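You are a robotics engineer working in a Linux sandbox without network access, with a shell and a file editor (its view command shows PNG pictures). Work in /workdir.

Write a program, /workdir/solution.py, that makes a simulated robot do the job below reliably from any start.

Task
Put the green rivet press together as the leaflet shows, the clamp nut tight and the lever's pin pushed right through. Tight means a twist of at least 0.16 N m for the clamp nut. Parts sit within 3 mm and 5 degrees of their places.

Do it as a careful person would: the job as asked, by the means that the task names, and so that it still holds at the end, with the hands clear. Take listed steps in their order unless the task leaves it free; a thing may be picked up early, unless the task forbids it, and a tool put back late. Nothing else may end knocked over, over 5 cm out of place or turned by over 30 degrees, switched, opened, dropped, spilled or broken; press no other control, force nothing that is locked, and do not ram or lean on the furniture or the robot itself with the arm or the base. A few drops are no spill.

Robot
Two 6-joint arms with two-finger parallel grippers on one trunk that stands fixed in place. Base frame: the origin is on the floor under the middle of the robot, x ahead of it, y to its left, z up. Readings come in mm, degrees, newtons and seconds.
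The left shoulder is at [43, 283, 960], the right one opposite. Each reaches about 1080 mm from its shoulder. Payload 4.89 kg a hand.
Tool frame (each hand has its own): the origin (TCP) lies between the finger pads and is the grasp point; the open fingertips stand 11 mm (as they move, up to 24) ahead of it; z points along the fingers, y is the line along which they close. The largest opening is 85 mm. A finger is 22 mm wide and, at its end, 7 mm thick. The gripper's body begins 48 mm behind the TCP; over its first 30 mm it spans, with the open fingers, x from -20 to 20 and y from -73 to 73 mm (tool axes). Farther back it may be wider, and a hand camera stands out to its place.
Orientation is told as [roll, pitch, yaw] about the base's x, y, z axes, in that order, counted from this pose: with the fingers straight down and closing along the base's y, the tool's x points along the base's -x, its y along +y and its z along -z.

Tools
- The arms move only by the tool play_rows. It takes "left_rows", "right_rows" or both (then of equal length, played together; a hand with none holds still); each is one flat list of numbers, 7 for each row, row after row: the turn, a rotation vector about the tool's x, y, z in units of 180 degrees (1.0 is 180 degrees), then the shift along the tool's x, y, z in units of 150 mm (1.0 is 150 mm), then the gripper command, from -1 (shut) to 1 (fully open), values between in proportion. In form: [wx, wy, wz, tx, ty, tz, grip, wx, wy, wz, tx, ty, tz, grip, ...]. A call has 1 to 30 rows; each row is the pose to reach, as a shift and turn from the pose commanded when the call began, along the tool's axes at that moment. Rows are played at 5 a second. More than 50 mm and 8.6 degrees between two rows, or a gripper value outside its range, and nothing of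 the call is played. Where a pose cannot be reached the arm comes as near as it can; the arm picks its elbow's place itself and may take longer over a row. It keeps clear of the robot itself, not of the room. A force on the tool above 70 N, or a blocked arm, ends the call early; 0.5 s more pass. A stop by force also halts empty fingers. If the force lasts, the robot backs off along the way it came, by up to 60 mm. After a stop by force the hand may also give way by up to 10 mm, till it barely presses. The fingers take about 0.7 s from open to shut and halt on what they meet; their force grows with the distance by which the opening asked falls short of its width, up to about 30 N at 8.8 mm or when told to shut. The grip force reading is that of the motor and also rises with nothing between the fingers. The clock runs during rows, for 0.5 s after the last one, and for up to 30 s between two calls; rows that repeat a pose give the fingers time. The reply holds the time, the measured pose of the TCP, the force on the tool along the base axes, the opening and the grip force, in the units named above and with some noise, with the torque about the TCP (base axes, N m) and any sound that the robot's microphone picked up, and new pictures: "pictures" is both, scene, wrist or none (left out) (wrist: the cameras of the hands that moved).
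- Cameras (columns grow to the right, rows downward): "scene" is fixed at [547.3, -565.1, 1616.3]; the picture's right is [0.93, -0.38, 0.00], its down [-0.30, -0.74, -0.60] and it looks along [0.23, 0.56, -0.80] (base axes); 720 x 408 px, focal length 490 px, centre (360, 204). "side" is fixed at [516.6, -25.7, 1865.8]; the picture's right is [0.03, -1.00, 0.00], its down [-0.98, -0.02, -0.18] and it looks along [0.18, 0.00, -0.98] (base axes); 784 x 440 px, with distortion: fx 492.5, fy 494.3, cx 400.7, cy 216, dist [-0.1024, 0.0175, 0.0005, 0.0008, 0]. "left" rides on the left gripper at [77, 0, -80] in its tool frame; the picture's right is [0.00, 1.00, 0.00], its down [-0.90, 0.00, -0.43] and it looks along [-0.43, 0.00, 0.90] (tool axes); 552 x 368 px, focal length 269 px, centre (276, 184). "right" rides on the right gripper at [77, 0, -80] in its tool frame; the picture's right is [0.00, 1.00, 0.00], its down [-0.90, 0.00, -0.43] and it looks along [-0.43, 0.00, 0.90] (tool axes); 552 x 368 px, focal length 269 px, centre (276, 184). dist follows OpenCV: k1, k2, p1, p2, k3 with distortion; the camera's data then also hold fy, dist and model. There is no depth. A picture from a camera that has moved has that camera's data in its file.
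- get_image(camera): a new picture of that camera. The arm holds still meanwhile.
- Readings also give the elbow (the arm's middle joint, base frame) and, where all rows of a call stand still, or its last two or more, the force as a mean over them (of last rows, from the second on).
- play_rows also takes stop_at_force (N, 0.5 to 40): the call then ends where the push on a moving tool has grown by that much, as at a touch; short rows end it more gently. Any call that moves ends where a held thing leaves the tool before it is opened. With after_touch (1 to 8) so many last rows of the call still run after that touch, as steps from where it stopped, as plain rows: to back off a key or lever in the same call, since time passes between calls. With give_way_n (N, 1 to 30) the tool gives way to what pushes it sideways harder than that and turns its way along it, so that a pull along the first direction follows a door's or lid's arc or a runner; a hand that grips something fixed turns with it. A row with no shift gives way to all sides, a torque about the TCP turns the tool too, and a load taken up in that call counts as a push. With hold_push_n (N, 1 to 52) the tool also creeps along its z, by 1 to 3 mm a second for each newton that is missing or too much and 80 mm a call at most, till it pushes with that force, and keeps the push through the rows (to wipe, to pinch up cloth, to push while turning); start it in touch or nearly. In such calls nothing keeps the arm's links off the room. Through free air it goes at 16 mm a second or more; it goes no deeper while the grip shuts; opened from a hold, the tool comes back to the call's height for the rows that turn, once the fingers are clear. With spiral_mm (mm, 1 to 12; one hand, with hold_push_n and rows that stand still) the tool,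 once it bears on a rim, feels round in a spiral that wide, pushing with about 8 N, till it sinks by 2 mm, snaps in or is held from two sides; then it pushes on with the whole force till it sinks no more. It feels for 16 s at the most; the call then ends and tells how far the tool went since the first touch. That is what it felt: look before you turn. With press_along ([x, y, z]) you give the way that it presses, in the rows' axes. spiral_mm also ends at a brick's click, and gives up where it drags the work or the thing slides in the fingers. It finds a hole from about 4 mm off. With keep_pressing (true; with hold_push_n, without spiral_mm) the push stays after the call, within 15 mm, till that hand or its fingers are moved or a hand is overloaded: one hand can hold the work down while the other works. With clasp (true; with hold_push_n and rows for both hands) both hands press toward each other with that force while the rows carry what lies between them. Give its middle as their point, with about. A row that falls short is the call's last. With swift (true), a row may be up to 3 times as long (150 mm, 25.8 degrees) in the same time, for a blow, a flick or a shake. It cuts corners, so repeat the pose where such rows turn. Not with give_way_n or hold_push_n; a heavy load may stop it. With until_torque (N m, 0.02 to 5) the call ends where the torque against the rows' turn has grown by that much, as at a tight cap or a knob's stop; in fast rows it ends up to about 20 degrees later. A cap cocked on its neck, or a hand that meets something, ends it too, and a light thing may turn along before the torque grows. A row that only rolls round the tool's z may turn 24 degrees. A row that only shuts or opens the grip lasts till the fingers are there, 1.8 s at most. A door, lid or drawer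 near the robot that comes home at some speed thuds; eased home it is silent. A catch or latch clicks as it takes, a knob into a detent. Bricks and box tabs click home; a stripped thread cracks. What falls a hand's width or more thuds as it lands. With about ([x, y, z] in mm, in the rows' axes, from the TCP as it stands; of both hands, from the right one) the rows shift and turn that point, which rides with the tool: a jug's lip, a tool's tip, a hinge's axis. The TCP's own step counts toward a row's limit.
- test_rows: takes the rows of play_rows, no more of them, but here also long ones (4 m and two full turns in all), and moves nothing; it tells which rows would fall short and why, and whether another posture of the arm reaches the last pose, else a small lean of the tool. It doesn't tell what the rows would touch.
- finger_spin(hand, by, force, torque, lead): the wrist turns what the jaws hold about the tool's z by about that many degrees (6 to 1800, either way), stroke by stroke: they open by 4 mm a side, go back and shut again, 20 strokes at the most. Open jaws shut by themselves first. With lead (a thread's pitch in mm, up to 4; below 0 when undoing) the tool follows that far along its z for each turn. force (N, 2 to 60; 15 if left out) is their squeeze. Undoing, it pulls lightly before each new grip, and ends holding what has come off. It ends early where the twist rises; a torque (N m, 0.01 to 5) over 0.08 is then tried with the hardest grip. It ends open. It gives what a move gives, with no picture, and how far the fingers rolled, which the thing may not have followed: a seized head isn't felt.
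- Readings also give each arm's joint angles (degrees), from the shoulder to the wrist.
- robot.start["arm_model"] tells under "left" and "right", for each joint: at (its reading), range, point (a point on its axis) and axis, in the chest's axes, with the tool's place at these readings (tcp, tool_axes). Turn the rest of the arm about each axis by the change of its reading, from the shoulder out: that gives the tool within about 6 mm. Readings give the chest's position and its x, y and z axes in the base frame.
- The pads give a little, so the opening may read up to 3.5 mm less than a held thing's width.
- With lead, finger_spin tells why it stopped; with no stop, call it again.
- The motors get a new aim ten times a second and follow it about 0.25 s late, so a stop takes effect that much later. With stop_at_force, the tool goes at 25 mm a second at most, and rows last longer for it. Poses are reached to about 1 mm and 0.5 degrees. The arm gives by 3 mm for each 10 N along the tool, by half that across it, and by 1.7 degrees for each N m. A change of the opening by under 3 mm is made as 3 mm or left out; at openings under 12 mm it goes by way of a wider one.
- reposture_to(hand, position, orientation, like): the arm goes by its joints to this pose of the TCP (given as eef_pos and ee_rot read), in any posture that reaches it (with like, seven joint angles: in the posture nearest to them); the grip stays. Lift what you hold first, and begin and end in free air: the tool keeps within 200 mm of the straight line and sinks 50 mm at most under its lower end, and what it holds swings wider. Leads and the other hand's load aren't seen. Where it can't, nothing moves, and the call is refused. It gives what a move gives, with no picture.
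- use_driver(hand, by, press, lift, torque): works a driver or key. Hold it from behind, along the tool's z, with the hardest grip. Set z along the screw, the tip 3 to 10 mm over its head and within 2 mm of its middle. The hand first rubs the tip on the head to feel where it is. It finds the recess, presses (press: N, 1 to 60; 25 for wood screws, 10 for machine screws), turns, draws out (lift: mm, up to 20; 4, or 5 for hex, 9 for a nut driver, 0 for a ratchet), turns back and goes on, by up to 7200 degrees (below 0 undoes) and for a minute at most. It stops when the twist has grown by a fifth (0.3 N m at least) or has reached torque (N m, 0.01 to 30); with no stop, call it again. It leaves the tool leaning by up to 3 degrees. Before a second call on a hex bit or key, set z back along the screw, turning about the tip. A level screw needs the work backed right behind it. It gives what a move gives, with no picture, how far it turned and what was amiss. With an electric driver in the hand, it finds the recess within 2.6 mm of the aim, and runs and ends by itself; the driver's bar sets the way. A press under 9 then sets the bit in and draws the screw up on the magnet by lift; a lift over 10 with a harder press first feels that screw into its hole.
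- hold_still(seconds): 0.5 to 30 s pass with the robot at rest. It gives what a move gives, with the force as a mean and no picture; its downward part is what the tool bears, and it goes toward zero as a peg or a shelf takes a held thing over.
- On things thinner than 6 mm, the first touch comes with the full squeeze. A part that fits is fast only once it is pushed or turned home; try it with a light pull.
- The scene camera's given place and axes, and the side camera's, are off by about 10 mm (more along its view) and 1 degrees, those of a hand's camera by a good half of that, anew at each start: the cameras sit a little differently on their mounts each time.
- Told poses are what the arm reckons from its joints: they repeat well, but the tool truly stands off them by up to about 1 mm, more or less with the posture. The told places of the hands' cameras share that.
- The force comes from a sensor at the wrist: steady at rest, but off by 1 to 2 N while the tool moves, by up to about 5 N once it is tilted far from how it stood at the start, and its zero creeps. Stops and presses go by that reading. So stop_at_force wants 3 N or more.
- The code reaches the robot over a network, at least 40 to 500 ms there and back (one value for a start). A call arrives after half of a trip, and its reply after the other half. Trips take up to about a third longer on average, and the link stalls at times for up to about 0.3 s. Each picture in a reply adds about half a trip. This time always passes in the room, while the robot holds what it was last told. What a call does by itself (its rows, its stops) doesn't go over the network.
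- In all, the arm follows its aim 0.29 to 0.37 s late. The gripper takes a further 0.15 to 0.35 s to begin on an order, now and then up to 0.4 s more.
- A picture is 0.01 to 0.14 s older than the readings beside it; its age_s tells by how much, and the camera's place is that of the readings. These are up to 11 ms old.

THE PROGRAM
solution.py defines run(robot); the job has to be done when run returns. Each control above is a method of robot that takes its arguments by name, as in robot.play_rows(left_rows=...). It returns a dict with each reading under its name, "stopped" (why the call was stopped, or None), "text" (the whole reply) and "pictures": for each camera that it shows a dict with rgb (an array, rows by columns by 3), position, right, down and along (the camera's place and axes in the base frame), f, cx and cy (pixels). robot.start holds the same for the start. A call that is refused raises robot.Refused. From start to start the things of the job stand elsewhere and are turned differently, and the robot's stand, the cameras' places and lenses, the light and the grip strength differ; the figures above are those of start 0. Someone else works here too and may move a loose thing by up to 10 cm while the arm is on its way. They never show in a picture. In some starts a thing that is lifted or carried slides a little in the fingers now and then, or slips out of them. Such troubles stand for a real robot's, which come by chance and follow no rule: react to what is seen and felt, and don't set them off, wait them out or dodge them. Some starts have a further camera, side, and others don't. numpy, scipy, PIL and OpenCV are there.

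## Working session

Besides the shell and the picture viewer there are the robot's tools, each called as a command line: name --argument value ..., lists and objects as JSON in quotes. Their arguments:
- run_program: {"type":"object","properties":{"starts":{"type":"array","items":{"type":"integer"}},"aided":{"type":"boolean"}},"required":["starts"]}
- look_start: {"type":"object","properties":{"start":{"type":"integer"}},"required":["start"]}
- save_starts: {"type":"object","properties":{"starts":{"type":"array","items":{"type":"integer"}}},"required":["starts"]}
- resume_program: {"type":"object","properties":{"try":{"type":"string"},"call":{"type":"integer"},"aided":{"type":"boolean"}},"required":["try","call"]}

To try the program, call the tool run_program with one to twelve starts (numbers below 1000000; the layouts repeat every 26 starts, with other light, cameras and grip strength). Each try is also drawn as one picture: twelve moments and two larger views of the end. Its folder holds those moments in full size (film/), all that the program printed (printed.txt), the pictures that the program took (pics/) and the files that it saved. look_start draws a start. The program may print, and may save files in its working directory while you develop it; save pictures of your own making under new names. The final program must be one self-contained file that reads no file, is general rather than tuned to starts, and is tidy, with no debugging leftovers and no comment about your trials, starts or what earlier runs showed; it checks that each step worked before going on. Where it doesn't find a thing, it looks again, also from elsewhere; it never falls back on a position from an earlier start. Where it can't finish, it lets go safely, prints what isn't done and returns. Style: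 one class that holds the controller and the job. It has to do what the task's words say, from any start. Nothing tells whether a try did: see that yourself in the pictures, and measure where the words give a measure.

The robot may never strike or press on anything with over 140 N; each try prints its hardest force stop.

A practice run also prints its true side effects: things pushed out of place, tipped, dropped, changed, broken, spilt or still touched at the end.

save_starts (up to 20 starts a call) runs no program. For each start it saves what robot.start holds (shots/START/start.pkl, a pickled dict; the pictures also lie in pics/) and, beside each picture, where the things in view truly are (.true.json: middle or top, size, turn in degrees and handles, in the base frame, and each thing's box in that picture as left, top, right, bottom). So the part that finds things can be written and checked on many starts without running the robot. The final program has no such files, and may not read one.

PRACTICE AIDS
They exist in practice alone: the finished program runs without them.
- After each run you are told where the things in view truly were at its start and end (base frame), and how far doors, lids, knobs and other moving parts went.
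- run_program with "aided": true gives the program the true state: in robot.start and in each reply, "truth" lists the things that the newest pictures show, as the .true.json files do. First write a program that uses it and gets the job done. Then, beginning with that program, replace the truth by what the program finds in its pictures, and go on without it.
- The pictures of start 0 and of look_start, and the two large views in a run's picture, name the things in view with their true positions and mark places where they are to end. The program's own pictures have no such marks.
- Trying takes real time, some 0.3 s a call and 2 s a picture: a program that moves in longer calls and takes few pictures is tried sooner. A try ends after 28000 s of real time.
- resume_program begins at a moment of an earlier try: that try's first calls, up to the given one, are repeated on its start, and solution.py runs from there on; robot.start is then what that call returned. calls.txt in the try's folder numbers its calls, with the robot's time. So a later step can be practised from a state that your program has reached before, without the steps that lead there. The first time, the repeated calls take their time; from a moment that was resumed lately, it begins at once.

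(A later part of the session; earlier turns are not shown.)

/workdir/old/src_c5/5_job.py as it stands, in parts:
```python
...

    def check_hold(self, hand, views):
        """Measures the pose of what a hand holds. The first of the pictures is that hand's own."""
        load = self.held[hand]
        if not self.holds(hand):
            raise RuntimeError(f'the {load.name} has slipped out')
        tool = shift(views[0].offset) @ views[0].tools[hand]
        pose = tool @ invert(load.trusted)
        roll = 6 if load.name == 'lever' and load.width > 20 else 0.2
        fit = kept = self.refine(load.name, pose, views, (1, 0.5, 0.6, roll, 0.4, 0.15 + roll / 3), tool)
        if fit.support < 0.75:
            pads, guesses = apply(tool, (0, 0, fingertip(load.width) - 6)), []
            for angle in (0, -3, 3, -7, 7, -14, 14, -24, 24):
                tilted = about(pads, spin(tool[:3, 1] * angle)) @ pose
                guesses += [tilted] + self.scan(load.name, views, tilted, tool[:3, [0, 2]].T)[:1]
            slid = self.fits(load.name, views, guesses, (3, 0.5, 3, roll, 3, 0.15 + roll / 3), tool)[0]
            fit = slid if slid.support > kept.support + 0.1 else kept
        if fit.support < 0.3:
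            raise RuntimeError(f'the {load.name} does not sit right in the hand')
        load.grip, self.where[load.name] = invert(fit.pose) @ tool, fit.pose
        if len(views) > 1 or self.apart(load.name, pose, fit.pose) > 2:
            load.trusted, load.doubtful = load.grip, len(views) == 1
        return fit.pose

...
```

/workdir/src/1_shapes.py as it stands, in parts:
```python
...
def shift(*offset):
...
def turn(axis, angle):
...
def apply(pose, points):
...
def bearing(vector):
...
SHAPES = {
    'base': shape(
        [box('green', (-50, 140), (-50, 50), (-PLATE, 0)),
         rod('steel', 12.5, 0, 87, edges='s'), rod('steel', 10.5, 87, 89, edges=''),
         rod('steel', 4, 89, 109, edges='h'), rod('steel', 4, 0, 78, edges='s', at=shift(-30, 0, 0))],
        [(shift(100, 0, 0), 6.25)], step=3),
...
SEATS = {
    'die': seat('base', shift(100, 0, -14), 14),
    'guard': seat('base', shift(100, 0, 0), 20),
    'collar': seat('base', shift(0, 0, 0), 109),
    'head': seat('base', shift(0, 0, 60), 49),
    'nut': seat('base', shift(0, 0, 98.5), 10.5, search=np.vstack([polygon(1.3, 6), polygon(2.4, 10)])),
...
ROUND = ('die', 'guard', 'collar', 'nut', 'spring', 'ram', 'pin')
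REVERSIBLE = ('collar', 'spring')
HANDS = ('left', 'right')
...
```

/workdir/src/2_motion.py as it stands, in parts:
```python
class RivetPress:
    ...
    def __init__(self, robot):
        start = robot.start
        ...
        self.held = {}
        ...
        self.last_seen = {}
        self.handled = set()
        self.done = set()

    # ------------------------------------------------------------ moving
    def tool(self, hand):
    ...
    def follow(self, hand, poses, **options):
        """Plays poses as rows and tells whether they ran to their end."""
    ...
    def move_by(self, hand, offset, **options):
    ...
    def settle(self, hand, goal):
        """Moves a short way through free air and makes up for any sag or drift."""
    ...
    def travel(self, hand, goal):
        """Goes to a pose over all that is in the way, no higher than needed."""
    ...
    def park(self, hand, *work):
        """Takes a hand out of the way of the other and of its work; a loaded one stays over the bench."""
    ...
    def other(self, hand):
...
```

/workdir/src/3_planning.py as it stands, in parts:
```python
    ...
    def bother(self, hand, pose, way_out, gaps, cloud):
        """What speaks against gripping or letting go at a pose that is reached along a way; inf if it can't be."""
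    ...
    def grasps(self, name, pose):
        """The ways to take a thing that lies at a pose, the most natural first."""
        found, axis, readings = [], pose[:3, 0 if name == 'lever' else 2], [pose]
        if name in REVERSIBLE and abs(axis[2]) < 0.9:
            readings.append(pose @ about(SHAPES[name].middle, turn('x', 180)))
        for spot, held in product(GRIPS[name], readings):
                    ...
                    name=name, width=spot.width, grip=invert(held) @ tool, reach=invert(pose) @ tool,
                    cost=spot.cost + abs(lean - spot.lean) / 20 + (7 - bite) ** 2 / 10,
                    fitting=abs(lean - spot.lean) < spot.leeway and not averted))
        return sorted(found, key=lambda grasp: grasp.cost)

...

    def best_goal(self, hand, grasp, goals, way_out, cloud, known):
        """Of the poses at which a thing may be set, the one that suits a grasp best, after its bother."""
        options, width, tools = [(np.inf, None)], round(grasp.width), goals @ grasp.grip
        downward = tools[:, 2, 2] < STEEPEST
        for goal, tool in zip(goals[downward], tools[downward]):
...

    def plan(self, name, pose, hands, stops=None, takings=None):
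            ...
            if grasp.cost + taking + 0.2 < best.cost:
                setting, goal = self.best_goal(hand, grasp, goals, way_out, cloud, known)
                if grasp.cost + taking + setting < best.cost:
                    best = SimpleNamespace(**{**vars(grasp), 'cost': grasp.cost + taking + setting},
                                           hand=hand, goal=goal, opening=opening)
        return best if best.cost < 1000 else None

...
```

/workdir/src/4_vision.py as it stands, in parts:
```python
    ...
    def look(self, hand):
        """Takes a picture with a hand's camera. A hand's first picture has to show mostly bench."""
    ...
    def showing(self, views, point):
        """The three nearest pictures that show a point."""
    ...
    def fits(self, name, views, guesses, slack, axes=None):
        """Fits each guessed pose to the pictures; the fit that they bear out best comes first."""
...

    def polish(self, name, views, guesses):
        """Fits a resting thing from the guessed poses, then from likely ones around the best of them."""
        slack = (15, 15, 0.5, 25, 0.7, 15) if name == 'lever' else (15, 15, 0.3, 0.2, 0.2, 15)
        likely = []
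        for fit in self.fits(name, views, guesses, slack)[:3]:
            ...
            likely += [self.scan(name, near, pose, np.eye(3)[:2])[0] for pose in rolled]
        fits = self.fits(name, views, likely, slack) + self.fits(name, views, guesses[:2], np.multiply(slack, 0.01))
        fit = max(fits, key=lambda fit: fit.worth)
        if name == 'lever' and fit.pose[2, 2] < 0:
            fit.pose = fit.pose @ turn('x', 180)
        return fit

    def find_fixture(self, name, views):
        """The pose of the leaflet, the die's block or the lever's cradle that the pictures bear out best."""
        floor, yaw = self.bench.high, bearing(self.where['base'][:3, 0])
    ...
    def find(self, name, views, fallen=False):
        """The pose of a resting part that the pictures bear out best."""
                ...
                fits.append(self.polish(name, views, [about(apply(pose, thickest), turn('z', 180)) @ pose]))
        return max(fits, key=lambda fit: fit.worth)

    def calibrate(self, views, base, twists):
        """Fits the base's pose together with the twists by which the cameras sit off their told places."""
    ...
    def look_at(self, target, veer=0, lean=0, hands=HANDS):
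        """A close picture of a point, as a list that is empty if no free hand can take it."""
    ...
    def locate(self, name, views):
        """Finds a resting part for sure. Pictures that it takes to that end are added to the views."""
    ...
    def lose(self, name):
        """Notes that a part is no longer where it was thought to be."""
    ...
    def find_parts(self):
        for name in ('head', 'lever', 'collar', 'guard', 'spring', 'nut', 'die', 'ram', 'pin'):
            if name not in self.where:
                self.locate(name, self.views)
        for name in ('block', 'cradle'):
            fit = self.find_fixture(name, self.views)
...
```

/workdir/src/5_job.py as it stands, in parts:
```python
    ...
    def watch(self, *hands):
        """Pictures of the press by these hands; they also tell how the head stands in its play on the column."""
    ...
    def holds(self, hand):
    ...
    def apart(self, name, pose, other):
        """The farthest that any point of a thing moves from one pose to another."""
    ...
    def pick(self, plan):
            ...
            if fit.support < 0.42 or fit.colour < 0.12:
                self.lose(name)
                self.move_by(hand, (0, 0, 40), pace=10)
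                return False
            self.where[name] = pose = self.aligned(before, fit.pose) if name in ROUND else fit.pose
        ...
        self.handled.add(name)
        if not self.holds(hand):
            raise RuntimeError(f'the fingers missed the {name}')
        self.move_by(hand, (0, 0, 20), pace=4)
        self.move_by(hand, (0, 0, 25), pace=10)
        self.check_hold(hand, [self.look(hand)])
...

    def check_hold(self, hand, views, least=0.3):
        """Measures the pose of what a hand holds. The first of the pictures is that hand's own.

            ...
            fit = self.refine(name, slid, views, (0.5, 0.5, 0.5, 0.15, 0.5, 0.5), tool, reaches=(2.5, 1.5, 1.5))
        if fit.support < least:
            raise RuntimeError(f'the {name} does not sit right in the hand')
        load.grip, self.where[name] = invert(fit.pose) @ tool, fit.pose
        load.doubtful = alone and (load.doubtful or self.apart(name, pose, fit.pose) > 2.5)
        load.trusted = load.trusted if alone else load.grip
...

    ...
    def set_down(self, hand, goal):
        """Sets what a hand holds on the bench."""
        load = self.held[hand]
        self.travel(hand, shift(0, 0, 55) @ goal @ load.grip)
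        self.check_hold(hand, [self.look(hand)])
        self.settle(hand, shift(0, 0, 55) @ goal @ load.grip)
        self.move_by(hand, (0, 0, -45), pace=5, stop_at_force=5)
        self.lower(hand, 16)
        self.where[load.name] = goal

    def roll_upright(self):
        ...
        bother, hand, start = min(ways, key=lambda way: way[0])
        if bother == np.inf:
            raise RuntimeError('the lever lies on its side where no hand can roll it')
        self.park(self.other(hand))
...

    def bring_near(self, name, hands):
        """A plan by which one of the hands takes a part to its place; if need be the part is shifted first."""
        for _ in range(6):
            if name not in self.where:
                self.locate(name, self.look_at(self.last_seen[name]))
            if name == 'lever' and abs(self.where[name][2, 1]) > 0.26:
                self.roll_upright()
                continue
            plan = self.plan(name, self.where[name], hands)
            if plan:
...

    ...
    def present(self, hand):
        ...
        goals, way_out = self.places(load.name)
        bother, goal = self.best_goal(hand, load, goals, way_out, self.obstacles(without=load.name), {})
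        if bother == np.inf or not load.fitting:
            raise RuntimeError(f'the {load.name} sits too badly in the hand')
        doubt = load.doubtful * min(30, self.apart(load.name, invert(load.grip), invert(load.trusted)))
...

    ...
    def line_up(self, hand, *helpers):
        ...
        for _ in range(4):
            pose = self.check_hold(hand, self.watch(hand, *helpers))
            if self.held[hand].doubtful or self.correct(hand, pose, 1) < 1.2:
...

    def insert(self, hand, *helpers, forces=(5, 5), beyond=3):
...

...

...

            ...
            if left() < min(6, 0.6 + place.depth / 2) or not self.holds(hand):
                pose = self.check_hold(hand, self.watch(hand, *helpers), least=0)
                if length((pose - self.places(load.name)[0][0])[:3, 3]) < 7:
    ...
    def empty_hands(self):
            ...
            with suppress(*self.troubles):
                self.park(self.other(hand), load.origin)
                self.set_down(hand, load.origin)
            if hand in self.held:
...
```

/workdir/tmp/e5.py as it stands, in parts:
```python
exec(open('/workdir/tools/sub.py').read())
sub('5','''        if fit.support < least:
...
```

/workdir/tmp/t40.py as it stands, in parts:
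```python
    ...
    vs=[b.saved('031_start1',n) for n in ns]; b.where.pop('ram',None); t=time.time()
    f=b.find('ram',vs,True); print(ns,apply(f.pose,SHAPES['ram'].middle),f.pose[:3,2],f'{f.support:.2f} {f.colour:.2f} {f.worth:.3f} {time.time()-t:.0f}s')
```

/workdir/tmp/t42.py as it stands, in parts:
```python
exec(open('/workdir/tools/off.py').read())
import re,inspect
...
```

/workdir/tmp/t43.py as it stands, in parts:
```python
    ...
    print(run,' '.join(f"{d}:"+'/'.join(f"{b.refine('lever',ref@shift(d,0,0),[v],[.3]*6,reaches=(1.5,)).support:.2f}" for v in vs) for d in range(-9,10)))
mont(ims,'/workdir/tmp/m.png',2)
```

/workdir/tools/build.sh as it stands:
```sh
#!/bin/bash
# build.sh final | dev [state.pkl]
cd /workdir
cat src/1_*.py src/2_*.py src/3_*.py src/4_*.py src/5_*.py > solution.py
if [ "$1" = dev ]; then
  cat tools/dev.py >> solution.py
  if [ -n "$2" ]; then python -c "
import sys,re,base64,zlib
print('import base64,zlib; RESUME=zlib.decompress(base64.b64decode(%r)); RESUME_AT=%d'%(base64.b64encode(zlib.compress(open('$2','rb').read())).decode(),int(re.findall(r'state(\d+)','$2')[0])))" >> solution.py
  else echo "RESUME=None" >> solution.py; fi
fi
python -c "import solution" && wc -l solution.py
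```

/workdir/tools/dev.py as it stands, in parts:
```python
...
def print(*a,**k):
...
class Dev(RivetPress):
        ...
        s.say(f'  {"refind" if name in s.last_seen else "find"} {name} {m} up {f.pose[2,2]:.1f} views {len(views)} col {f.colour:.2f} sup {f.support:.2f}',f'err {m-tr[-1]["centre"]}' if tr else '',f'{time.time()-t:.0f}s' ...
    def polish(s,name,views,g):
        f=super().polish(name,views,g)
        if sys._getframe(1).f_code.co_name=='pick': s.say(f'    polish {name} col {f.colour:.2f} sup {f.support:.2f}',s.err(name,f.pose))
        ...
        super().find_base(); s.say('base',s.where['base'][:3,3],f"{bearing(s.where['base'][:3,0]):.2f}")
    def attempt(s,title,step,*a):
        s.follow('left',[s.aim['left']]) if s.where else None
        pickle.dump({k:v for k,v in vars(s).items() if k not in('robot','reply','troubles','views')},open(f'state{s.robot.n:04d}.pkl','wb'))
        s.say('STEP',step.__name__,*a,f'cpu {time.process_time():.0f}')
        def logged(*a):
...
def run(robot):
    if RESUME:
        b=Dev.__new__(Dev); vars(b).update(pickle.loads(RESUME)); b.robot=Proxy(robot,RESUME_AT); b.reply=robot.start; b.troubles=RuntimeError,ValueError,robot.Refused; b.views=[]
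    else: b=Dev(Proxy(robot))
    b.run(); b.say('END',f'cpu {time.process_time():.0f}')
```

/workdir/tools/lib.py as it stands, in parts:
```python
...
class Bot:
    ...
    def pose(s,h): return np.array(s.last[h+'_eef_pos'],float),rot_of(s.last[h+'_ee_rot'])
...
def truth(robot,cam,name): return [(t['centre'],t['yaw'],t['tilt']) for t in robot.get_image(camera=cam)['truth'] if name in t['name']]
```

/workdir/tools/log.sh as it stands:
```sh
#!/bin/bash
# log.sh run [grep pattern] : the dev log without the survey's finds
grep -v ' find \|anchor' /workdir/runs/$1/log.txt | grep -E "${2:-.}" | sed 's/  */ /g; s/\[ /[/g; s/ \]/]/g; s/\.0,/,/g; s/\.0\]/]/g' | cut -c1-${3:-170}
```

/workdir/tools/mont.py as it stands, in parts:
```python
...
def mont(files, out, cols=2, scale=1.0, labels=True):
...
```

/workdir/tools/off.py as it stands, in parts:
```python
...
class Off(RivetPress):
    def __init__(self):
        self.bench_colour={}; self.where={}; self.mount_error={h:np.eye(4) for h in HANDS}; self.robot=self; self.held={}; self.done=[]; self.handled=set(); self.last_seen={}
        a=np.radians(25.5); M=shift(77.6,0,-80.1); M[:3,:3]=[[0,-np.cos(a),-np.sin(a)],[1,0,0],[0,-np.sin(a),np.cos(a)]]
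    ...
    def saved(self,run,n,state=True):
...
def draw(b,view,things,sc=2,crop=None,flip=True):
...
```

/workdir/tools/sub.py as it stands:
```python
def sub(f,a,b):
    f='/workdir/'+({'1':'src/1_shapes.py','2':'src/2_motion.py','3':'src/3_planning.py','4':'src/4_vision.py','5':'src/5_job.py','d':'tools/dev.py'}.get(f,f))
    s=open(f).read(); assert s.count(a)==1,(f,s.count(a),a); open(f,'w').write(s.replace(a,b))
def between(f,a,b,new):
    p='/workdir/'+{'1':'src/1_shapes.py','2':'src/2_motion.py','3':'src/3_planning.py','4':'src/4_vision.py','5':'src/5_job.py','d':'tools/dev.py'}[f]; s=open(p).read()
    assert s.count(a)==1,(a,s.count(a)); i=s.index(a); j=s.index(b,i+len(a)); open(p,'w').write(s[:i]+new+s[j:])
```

```bash
cd /workdir; export OMP_NUM_THREADS=1 OPENBLAS_NUM_THREADS=1; cat > tmp/t45.py <<'EOF'
exec(open('/workdir/tools/off.py').read())
b=Off(); ims=[]
for ns in ((517,520,523),(627,631,636)):
    vs=[b.saved('035_start1',n) for n in ns]; b.where.pop('lever',None); b.where.pop('ram',None); t=time.time()
    f=b.find('lever',vs,True); tr=vs[-1].truth['lever']
    def say(f): print(ns,apply(f.pose,SHAPES['lever'].middle),f.pose[2,:3]*57.3,f'{f.support:.2f} {f.colour:.2f} {f.worth:.3f} {time.time()-t:.0f}s',tr['centre'],tr['tilt'])
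    say(f); ims.append(draw(b,vs[-1],{'lever':f.pose},1.8,crop=480,flip=False))
    g=b.fits('lever',vs,[shift(0,0,h)@f.pose@turn('x',r) for h in (0,5,10) for r in (0,45,90,135)],(5,5,8,20,6,6),turn('z',bearing(f.pose[:3,0])))[0]; say(g)
    ims+=[draw(b,v,{'lever':g.pose},1.8,crop=480,flip=False) for v in vs[1:]]
mont(ims,'/workdir/tmp/m.png',3)
EOF
python tmp/t45.py; tail -7 tmp/bench.txt
```

```text
(517, 520, 523) [ 753.2 -262.2  759.5] [-3.5 53.7 19.6] 0.65 0.81 0.386 36s [753.0, -263.0, 761.0] 65
(517, 520, 523) [ 752.1 -262.2  762.3] [-4.8 53.2 20.8] 0.78 0.83 0.558 37s [753.0, -263.0, 761.0] 65
(627, 631, 636) [ 750.6 -263.   758.9] [ -2.8 -11.2  56.1] 0.70 0.76 0.422 37s [750.0, -264.0, 761.0] 53
(627, 631, 636) [ 750.1 -263.2  761.6] [-4.8 47.3 32. ] 0.86 0.66 0.570 38s [750.0, -264.0, 761.0] 53
10 hea 74/85 lev 86/82 col 62/92 gua 64/95 spr 48/87 nut 71/84 die 43/77 ram 37/80 pin 47/67 blo 57/67 cra 43/74 59s
11 hea 42/81 lev 80/69 col 62/81 gua 66/87 spr 46/71 nut 63/89 die 42/73 ram 40/78 pin 41/62 blo 52/69 cra 36/70 59s
12 hea 62/70 lev 71/77 col 69/93 gua 63/89 spr 59/58 nut 62/77 die 27/74 ram 63/79 pin 37/69 blo 54/69 cra 33/68 52s
13 hea 69/81 lev 83/64 col 66/94 gua 66/93 spr 72/79 nut 64/92 die 24/74 ram 59/88 pin 36/77 blo 53/66 cra 47/59 50s
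14 hea 57/79 lev 87/86 col 60/84 gua 63/94 spr 52/94 nut 60/88 die 38/59 ram 67/84 pin 33/76 blo 50/71 cra 36/61 51s
15 hea 64/83 lev 83/77 col 65/88 gua 74/92 spr 70/90 nut 75/87 die 37/76 ram 47/84 pin 54/62 blo 51/74 cra 40/52 51s
16 hea 53/57 lev 87/84 col 59/68 gua 62/81 spr 64/74 nut 61/82 die 40/77 ram 63/75 pin 46/81 blo 51/72 cra 40/79 53s
```

View /workdir/tmp/m.png

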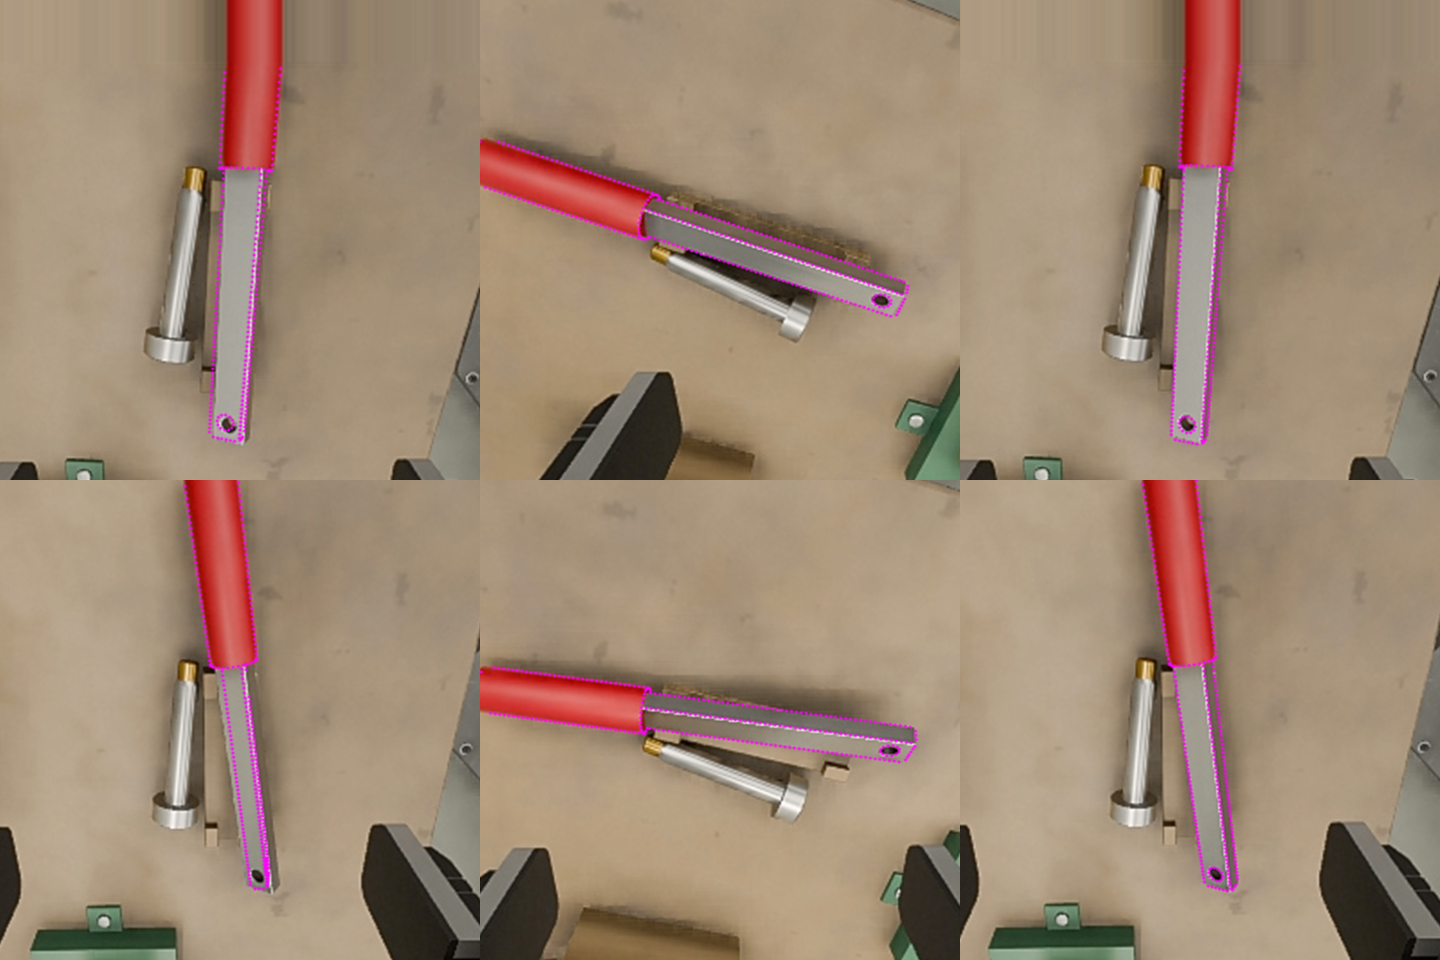

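```bash
cd /workdir; export OMP_NUM_THREADS=1 OPENBLAS_NUM_THREADS=1; cat > tmp/e6.py <<'EOF'
exec(open('/workdir/tools/sub.py').read())
# propped parts
sub('4','''    def polish(self, name, views, guesses):
        """Fits a resting thing from the guessed poses, then from likely ones around the best of them."""
        slack = (15, 15, 0.5, 25, 0.7, 15) if name == 'lever' else (15, 15, 0.3, 0.2, 0.2, 15)
''','''    def polish(self, name, views, guesses, propped=False):
        """Fits a resting thing from the guessed poses, then from likely ones around the best of them."""
        slack = (15, 15, 0.5, 25, 0.7, 15) if name == 'lever' else (15, 15, 0.3, 0.2, 0.2, 15)
        slack = np.maximum(slack, 7 * propped)
''')
sub('4','np.multiply(slack, 0.01)','slack / 100')
sub('4','''        return max(fits, key=lambda fit: fit.worth)

    def calibrate''','''        fit = max(fits, key=lambda fit: fit.worth)
        if fallen and len(self.showing(views, apply(fit.pose, SHAPES[name].middle))) > 1:
            rival = self.polish(name, views, [shift(0, 0, height) @ fit.pose for height in (0, 5, 10)], propped=True)
            fit = rival if rival.worth > 1.3 * fit.worth else fit
        return fit

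    def calibrate''')
sub('4','''        for name in ('head', 'lever', 'collar', 'guard', 'spring', 'nut', 'die', 'ram', 'pin'):
            if name not in self.where:
                self.locate(name, self.views)
''','''        for name in PLAINEST_FIRST:
            if name not in self.where:
                self.locate(name, self.views)
''')
sub('1',"REVERSIBLE = ","PLAINEST_FIRST = ('head', 'lever', 'collar', 'guard', 'spring', 'nut', 'die', 'ram', 'pin')\nREVERSIBLE = ")
sub('5','''            if name not in self.where:
                self.locate(name, self.look_at(self.last_seen[name]))
''','''            for part in PLAINEST_FIRST:
                if part not in self.where:
                    self.locate(part, self.look_at(self.last_seen[part]))
''')
# set_down without a picture, relays finished first
sub('5','''        self.travel(hand, shift(0, 0, 55) @ goal @ load.grip)
        self.check_hold(hand, [self.look(hand)])
        self.settle(hand, shift(0, 0, 55) @ goal @ load.grip)
        self.move_by(hand, (0, 0, -45), pace=5, stop_at_force=5)
''','''        self.park(self.other(hand), goal)
        self.travel(hand, shift(0, 0, 55) @ goal @ load.trusted)
        self.move_by(hand, (0, 0, -45), pace=5, stop_at_force=5)
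''')
sub('5','''                self.park(self.other(hand), load.origin)
''','')
sub('5','''        for _ in range(6):
            for hand, load in self.held.items():
                if load.name == name:
                    return hand
''','''        for _ in range(6):
            for hand, load in list(self.held.items()):
                if not load.final:
                    self.set_down(hand, load.goal)
                elif load.name == name:
                    return hand
''')
sub('3',"hand=hand, goal=goal, opening=opening)","hand=hand, goal=goal, opening=opening, final=stops is None)")
# doubt instead of giving up on one picture
sub('5',"def check_hold(self, hand, views, least=0.3):","def check_hold(self, hand, views):")
sub('5','''        if fit.support < least:
''','''        if fit.support < 0.3 and not alone and load.outside is None:
''')
sub('5',"(load.doubtful or self.apart(name, pose, fit.pose) > 2.5)","(load.doubtful or fit.support < 0.3 or self.apart(name, pose, fit.pose) > 2.5)")
sub('5',"self.watch(hand, *helpers), least=0)","self.watch(hand, *helpers))")
sub('5','''        if bother == np.inf or not load.fitting:
''','''        if bother == np.inf:
''')
sub('5',"@ goal @ load.grip)\n\n    def correct","@ goal @ load.trusted)\n\n    def correct")
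sub('5',"self.best_goal(hand, load, goals","self.best_goal(hand, load.trusted, load.width, goals")
sub('3','''    def best_goal(self, hand, grasp, goals, way_out, cloud, known):
        """Of the poses at which a thing may be set, the one that suits a grasp best, after its bother."""
        options, width, tools = [(np.inf, None)], round(grasp.width), goals @ grasp.grip
''','''    def best_goal(self, hand, hold, width, goals, way_out, cloud, known):
        """Of the poses at which a thing may be set, the one that suits the hand's hold best, after its bother."""
        options, width, tools = [(np.inf, None)], round(width), goals @ hold
''')
sub('3',"self.best_goal(hand, grasp, goals","self.best_goal(hand, grasp.grip, grasp.width, goals")
# other grasps after a mishap
sub('3','''        found, axis, readings = [], pose[:3, 0 if name == 'lever' else 2], [pose]
''','''        found, axis, readings = [], pose[:3, 0 if name == 'lever' else 2], [pose]
        whims = np.random.default_rng(self.mishaps[name])
''')
sub('3','''                    cost=spot.cost + abs(lean - spot.lean) / 20 + (7 - bite) ** 2 / 10,
''','''                    cost=spot.cost + abs(lean - spot.lean) / 20 + (7 - bite) ** 2 / 10
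                    + 3 * whims.random() * min(self.mishaps[name], 2),
''')
sub('3','"""The ways to take a thing that lies at a pose, the most natural first."""','"""The ways to take a thing at a pose, the most natural first; after a mishap, in a looser order."""')
sub('5','''                self.lose(name)
                raise RuntimeError(f'the fingers met''','''                self.lose(name)
                self.mishaps[name] += 1
                raise RuntimeError(f'the fingers met''')
sub('5','''        if not self.holds(hand):
            raise RuntimeError(f'the fingers missed the {name}')
''','''        if not self.holds(hand):
            self.mishaps[name] += 1
            raise RuntimeError(f'the fingers missed the {name}')
''')
sub('2',"        self.handled = set()\n","        self.handled = set()\n        self.mishaps = dict.fromkeys(SEATS, 0)\n")
sub('tools/off.py',"self.handled=set();","self.handled=set(); self.mishaps=dict.fromkeys(SEATS,0);")
sub('d',"def polish(s,name,views,g):\n        f=super().polish(name,views,g)","def polish(s,name,views,g,**k):\n        f=super().polish(name,views,g,**k)")
sub('d',"b.views=[]\n","b.views=[]; vars(b).setdefault('mishaps',dict.fromkeys(SEATS,0))\n")
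EOF
python tmp/e6.py; python - <<'EOF'
exec(open('/workdir/tools/off.py').read())
b=Off()
for ns,n in (((517,520,523),'lever'),((627,631,636),'lever'),((627,631,636),'ram')):
    vs=[b.saved('035_start1',k) for k in ns]; b.where.pop('lever',None); b.where.pop('ram',None); t=time.time()
    f=b.find(n,vs,True); tr=vs[-1].truth[n]
    print(ns,apply(f.pose,SHAPES[n].middle),f.pose[2,:3]*57.3,f'{f.support:.2f} {f.colour:.2f} {f.worth:.3f} {time.time()-t:.0f}s',tr['centre'],tr['tilt'])
EOF
tools/build.sh dev runs/031_start1/state0424.pkl
```

```text
(517, 520, 523) [ 752.1 -262.2  762.2] [-4.8 53.2 20.8] 0.77 0.83 0.558 41s [753.0, -263.0, 761.0] 65
(627, 631, 636) [ 750.1 -263.3  761.6] [-4.8 47.3 32. ] 0.86 0.66 0.564 39s [750.0, -264.0, 761.0] 53
(627, 631, 636) [ 782.1 -237.9  750.7] [ 0.  57.1  5.3] 0.72 0.57 0.350 15s [782.0, -238.0, 750.0] 84
1720 solution.py
```

```bash
cd /workdir; export OMP_NUM_THREADS=1 OPENBLAS_NUM_THREADS=1; python - <<'EOF'
exec(open('/workdir/tools/sub.py').read())
sub('d','''    def attempt(s,title,step,*a):
        s.follow('left',[s.aim['left']]) if s.where else None
        pickle.dump({k:v for k,v in vars(s).items() if k not in('robot','reply','troubles','views')},open(f'state{s.robot.n:04d}.pkl','wb'))
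''','''    def dump(s): pickle.dump({k:v for k,v in vars(s).items() if k not in('robot','reply','troubles','views')},open(f'state{s.robot.n:04d}.pkl','wb'))
    def recover(s): super().recover(); s.dump()
    def attempt(s,title,step,*a):
        s.follow('left',[s.aim['left']]) if s.where else None
        s.dump()
''')
sub('d',"vars(b).setdefault('mishaps',dict.fromkeys(SEATS,0))","vars(b).setdefault('mishaps',dict.fromkeys(SEATS,0)); b.aim={h:b.tool(h) for h in HANDS} if b.aim is None else b.aim")
import pickle,numpy as np
s=pickle.load(open('runs/031_start1/state0424.pkl','rb'))
for n,p in (('ram',(800,-260,740.)),('lever',(755,-260,740.))):
    s['where'].pop(n); s['last_seen'][n]=np.array(p); s['handled'].add(n)
s['aim']=None; s['opening']={'left':85,'right':32}
pickle.dump(s,open('tmp/state0504.pkl','wb'))
EOF
sed -n '499,506p' runs/035_start1/calls.txt; tools/build.sh dev tmp/state0504.pkl
```

```text
499 1423.4 s play_rows
500 1425.3 s play_rows
501 1425.6 s get_image
502 1428.1 s play_rows
503 1430.9 s play_rows
504 1433.8 s play_rows
505 1437.7 s play_rows
506 1439.2 s play_rows
1722 solution.py
```

resume_program --try "runs/035_start1" --call 504 --aided true

```text
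start 1: the program ran to its end; ended at 2008 s after 219 calls; force stops 0; side effects: none; picture: runs/036_start1/film.png
truly, at the start (base frame, mm): brass rivet die middle [930.0, -220.0, 793.0], turned -90.0 degrees; die guard middle [762.0, 192.0, 749.0], turned -65.0 degrees; column collar middle [1058.0, 261.0, 770.0], turned 147.0 degrees; press head middle [992.0, 64.0, 786.0], turned 127.0 degrees; return spring middle [876.0, 168.0, 755.0], turned 89.0 degrees; press ram middle [818.0, -293.0, 787.0], turned -124.0 degrees; press lever middle [755.0, -260.0, 758.0], turned -90.0 degrees; pivot pin middle [989.0, -311.0, 748.0], turned -67.0 degrees; clamp nut middle [948.0, 332.0, 748.0], turned -11.0 degrees
truly, at the end (base frame, mm): brass rivet die middle [840.0, -50.0, 763.0], turned -90.0 degrees; die guard middle [839.0, -49.0, 769.0], turned -112.0 degrees; column collar middle [840.0, 50.0, 790.0], turned 89.0 degrees; press head middle [839.0, 11.0, 866.0], turned -91.0 degrees; return spring middle [838.0, -50.0, 864.0], turned 180.0 degrees; press ram middle [838.0, -49.0, 844.0], turned 114.0 degrees; press lever middle [958.0, -122.0, 751.0], turned -133.0 degrees; pivot pin middle [805.0, -13.0, 891.0], turned -102.0 degrees; clamp nut middle [840.0, 50.0, 858.0], turned -49.0 degrees
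Not done: straightening
[723 2008s] END cpu 109
```

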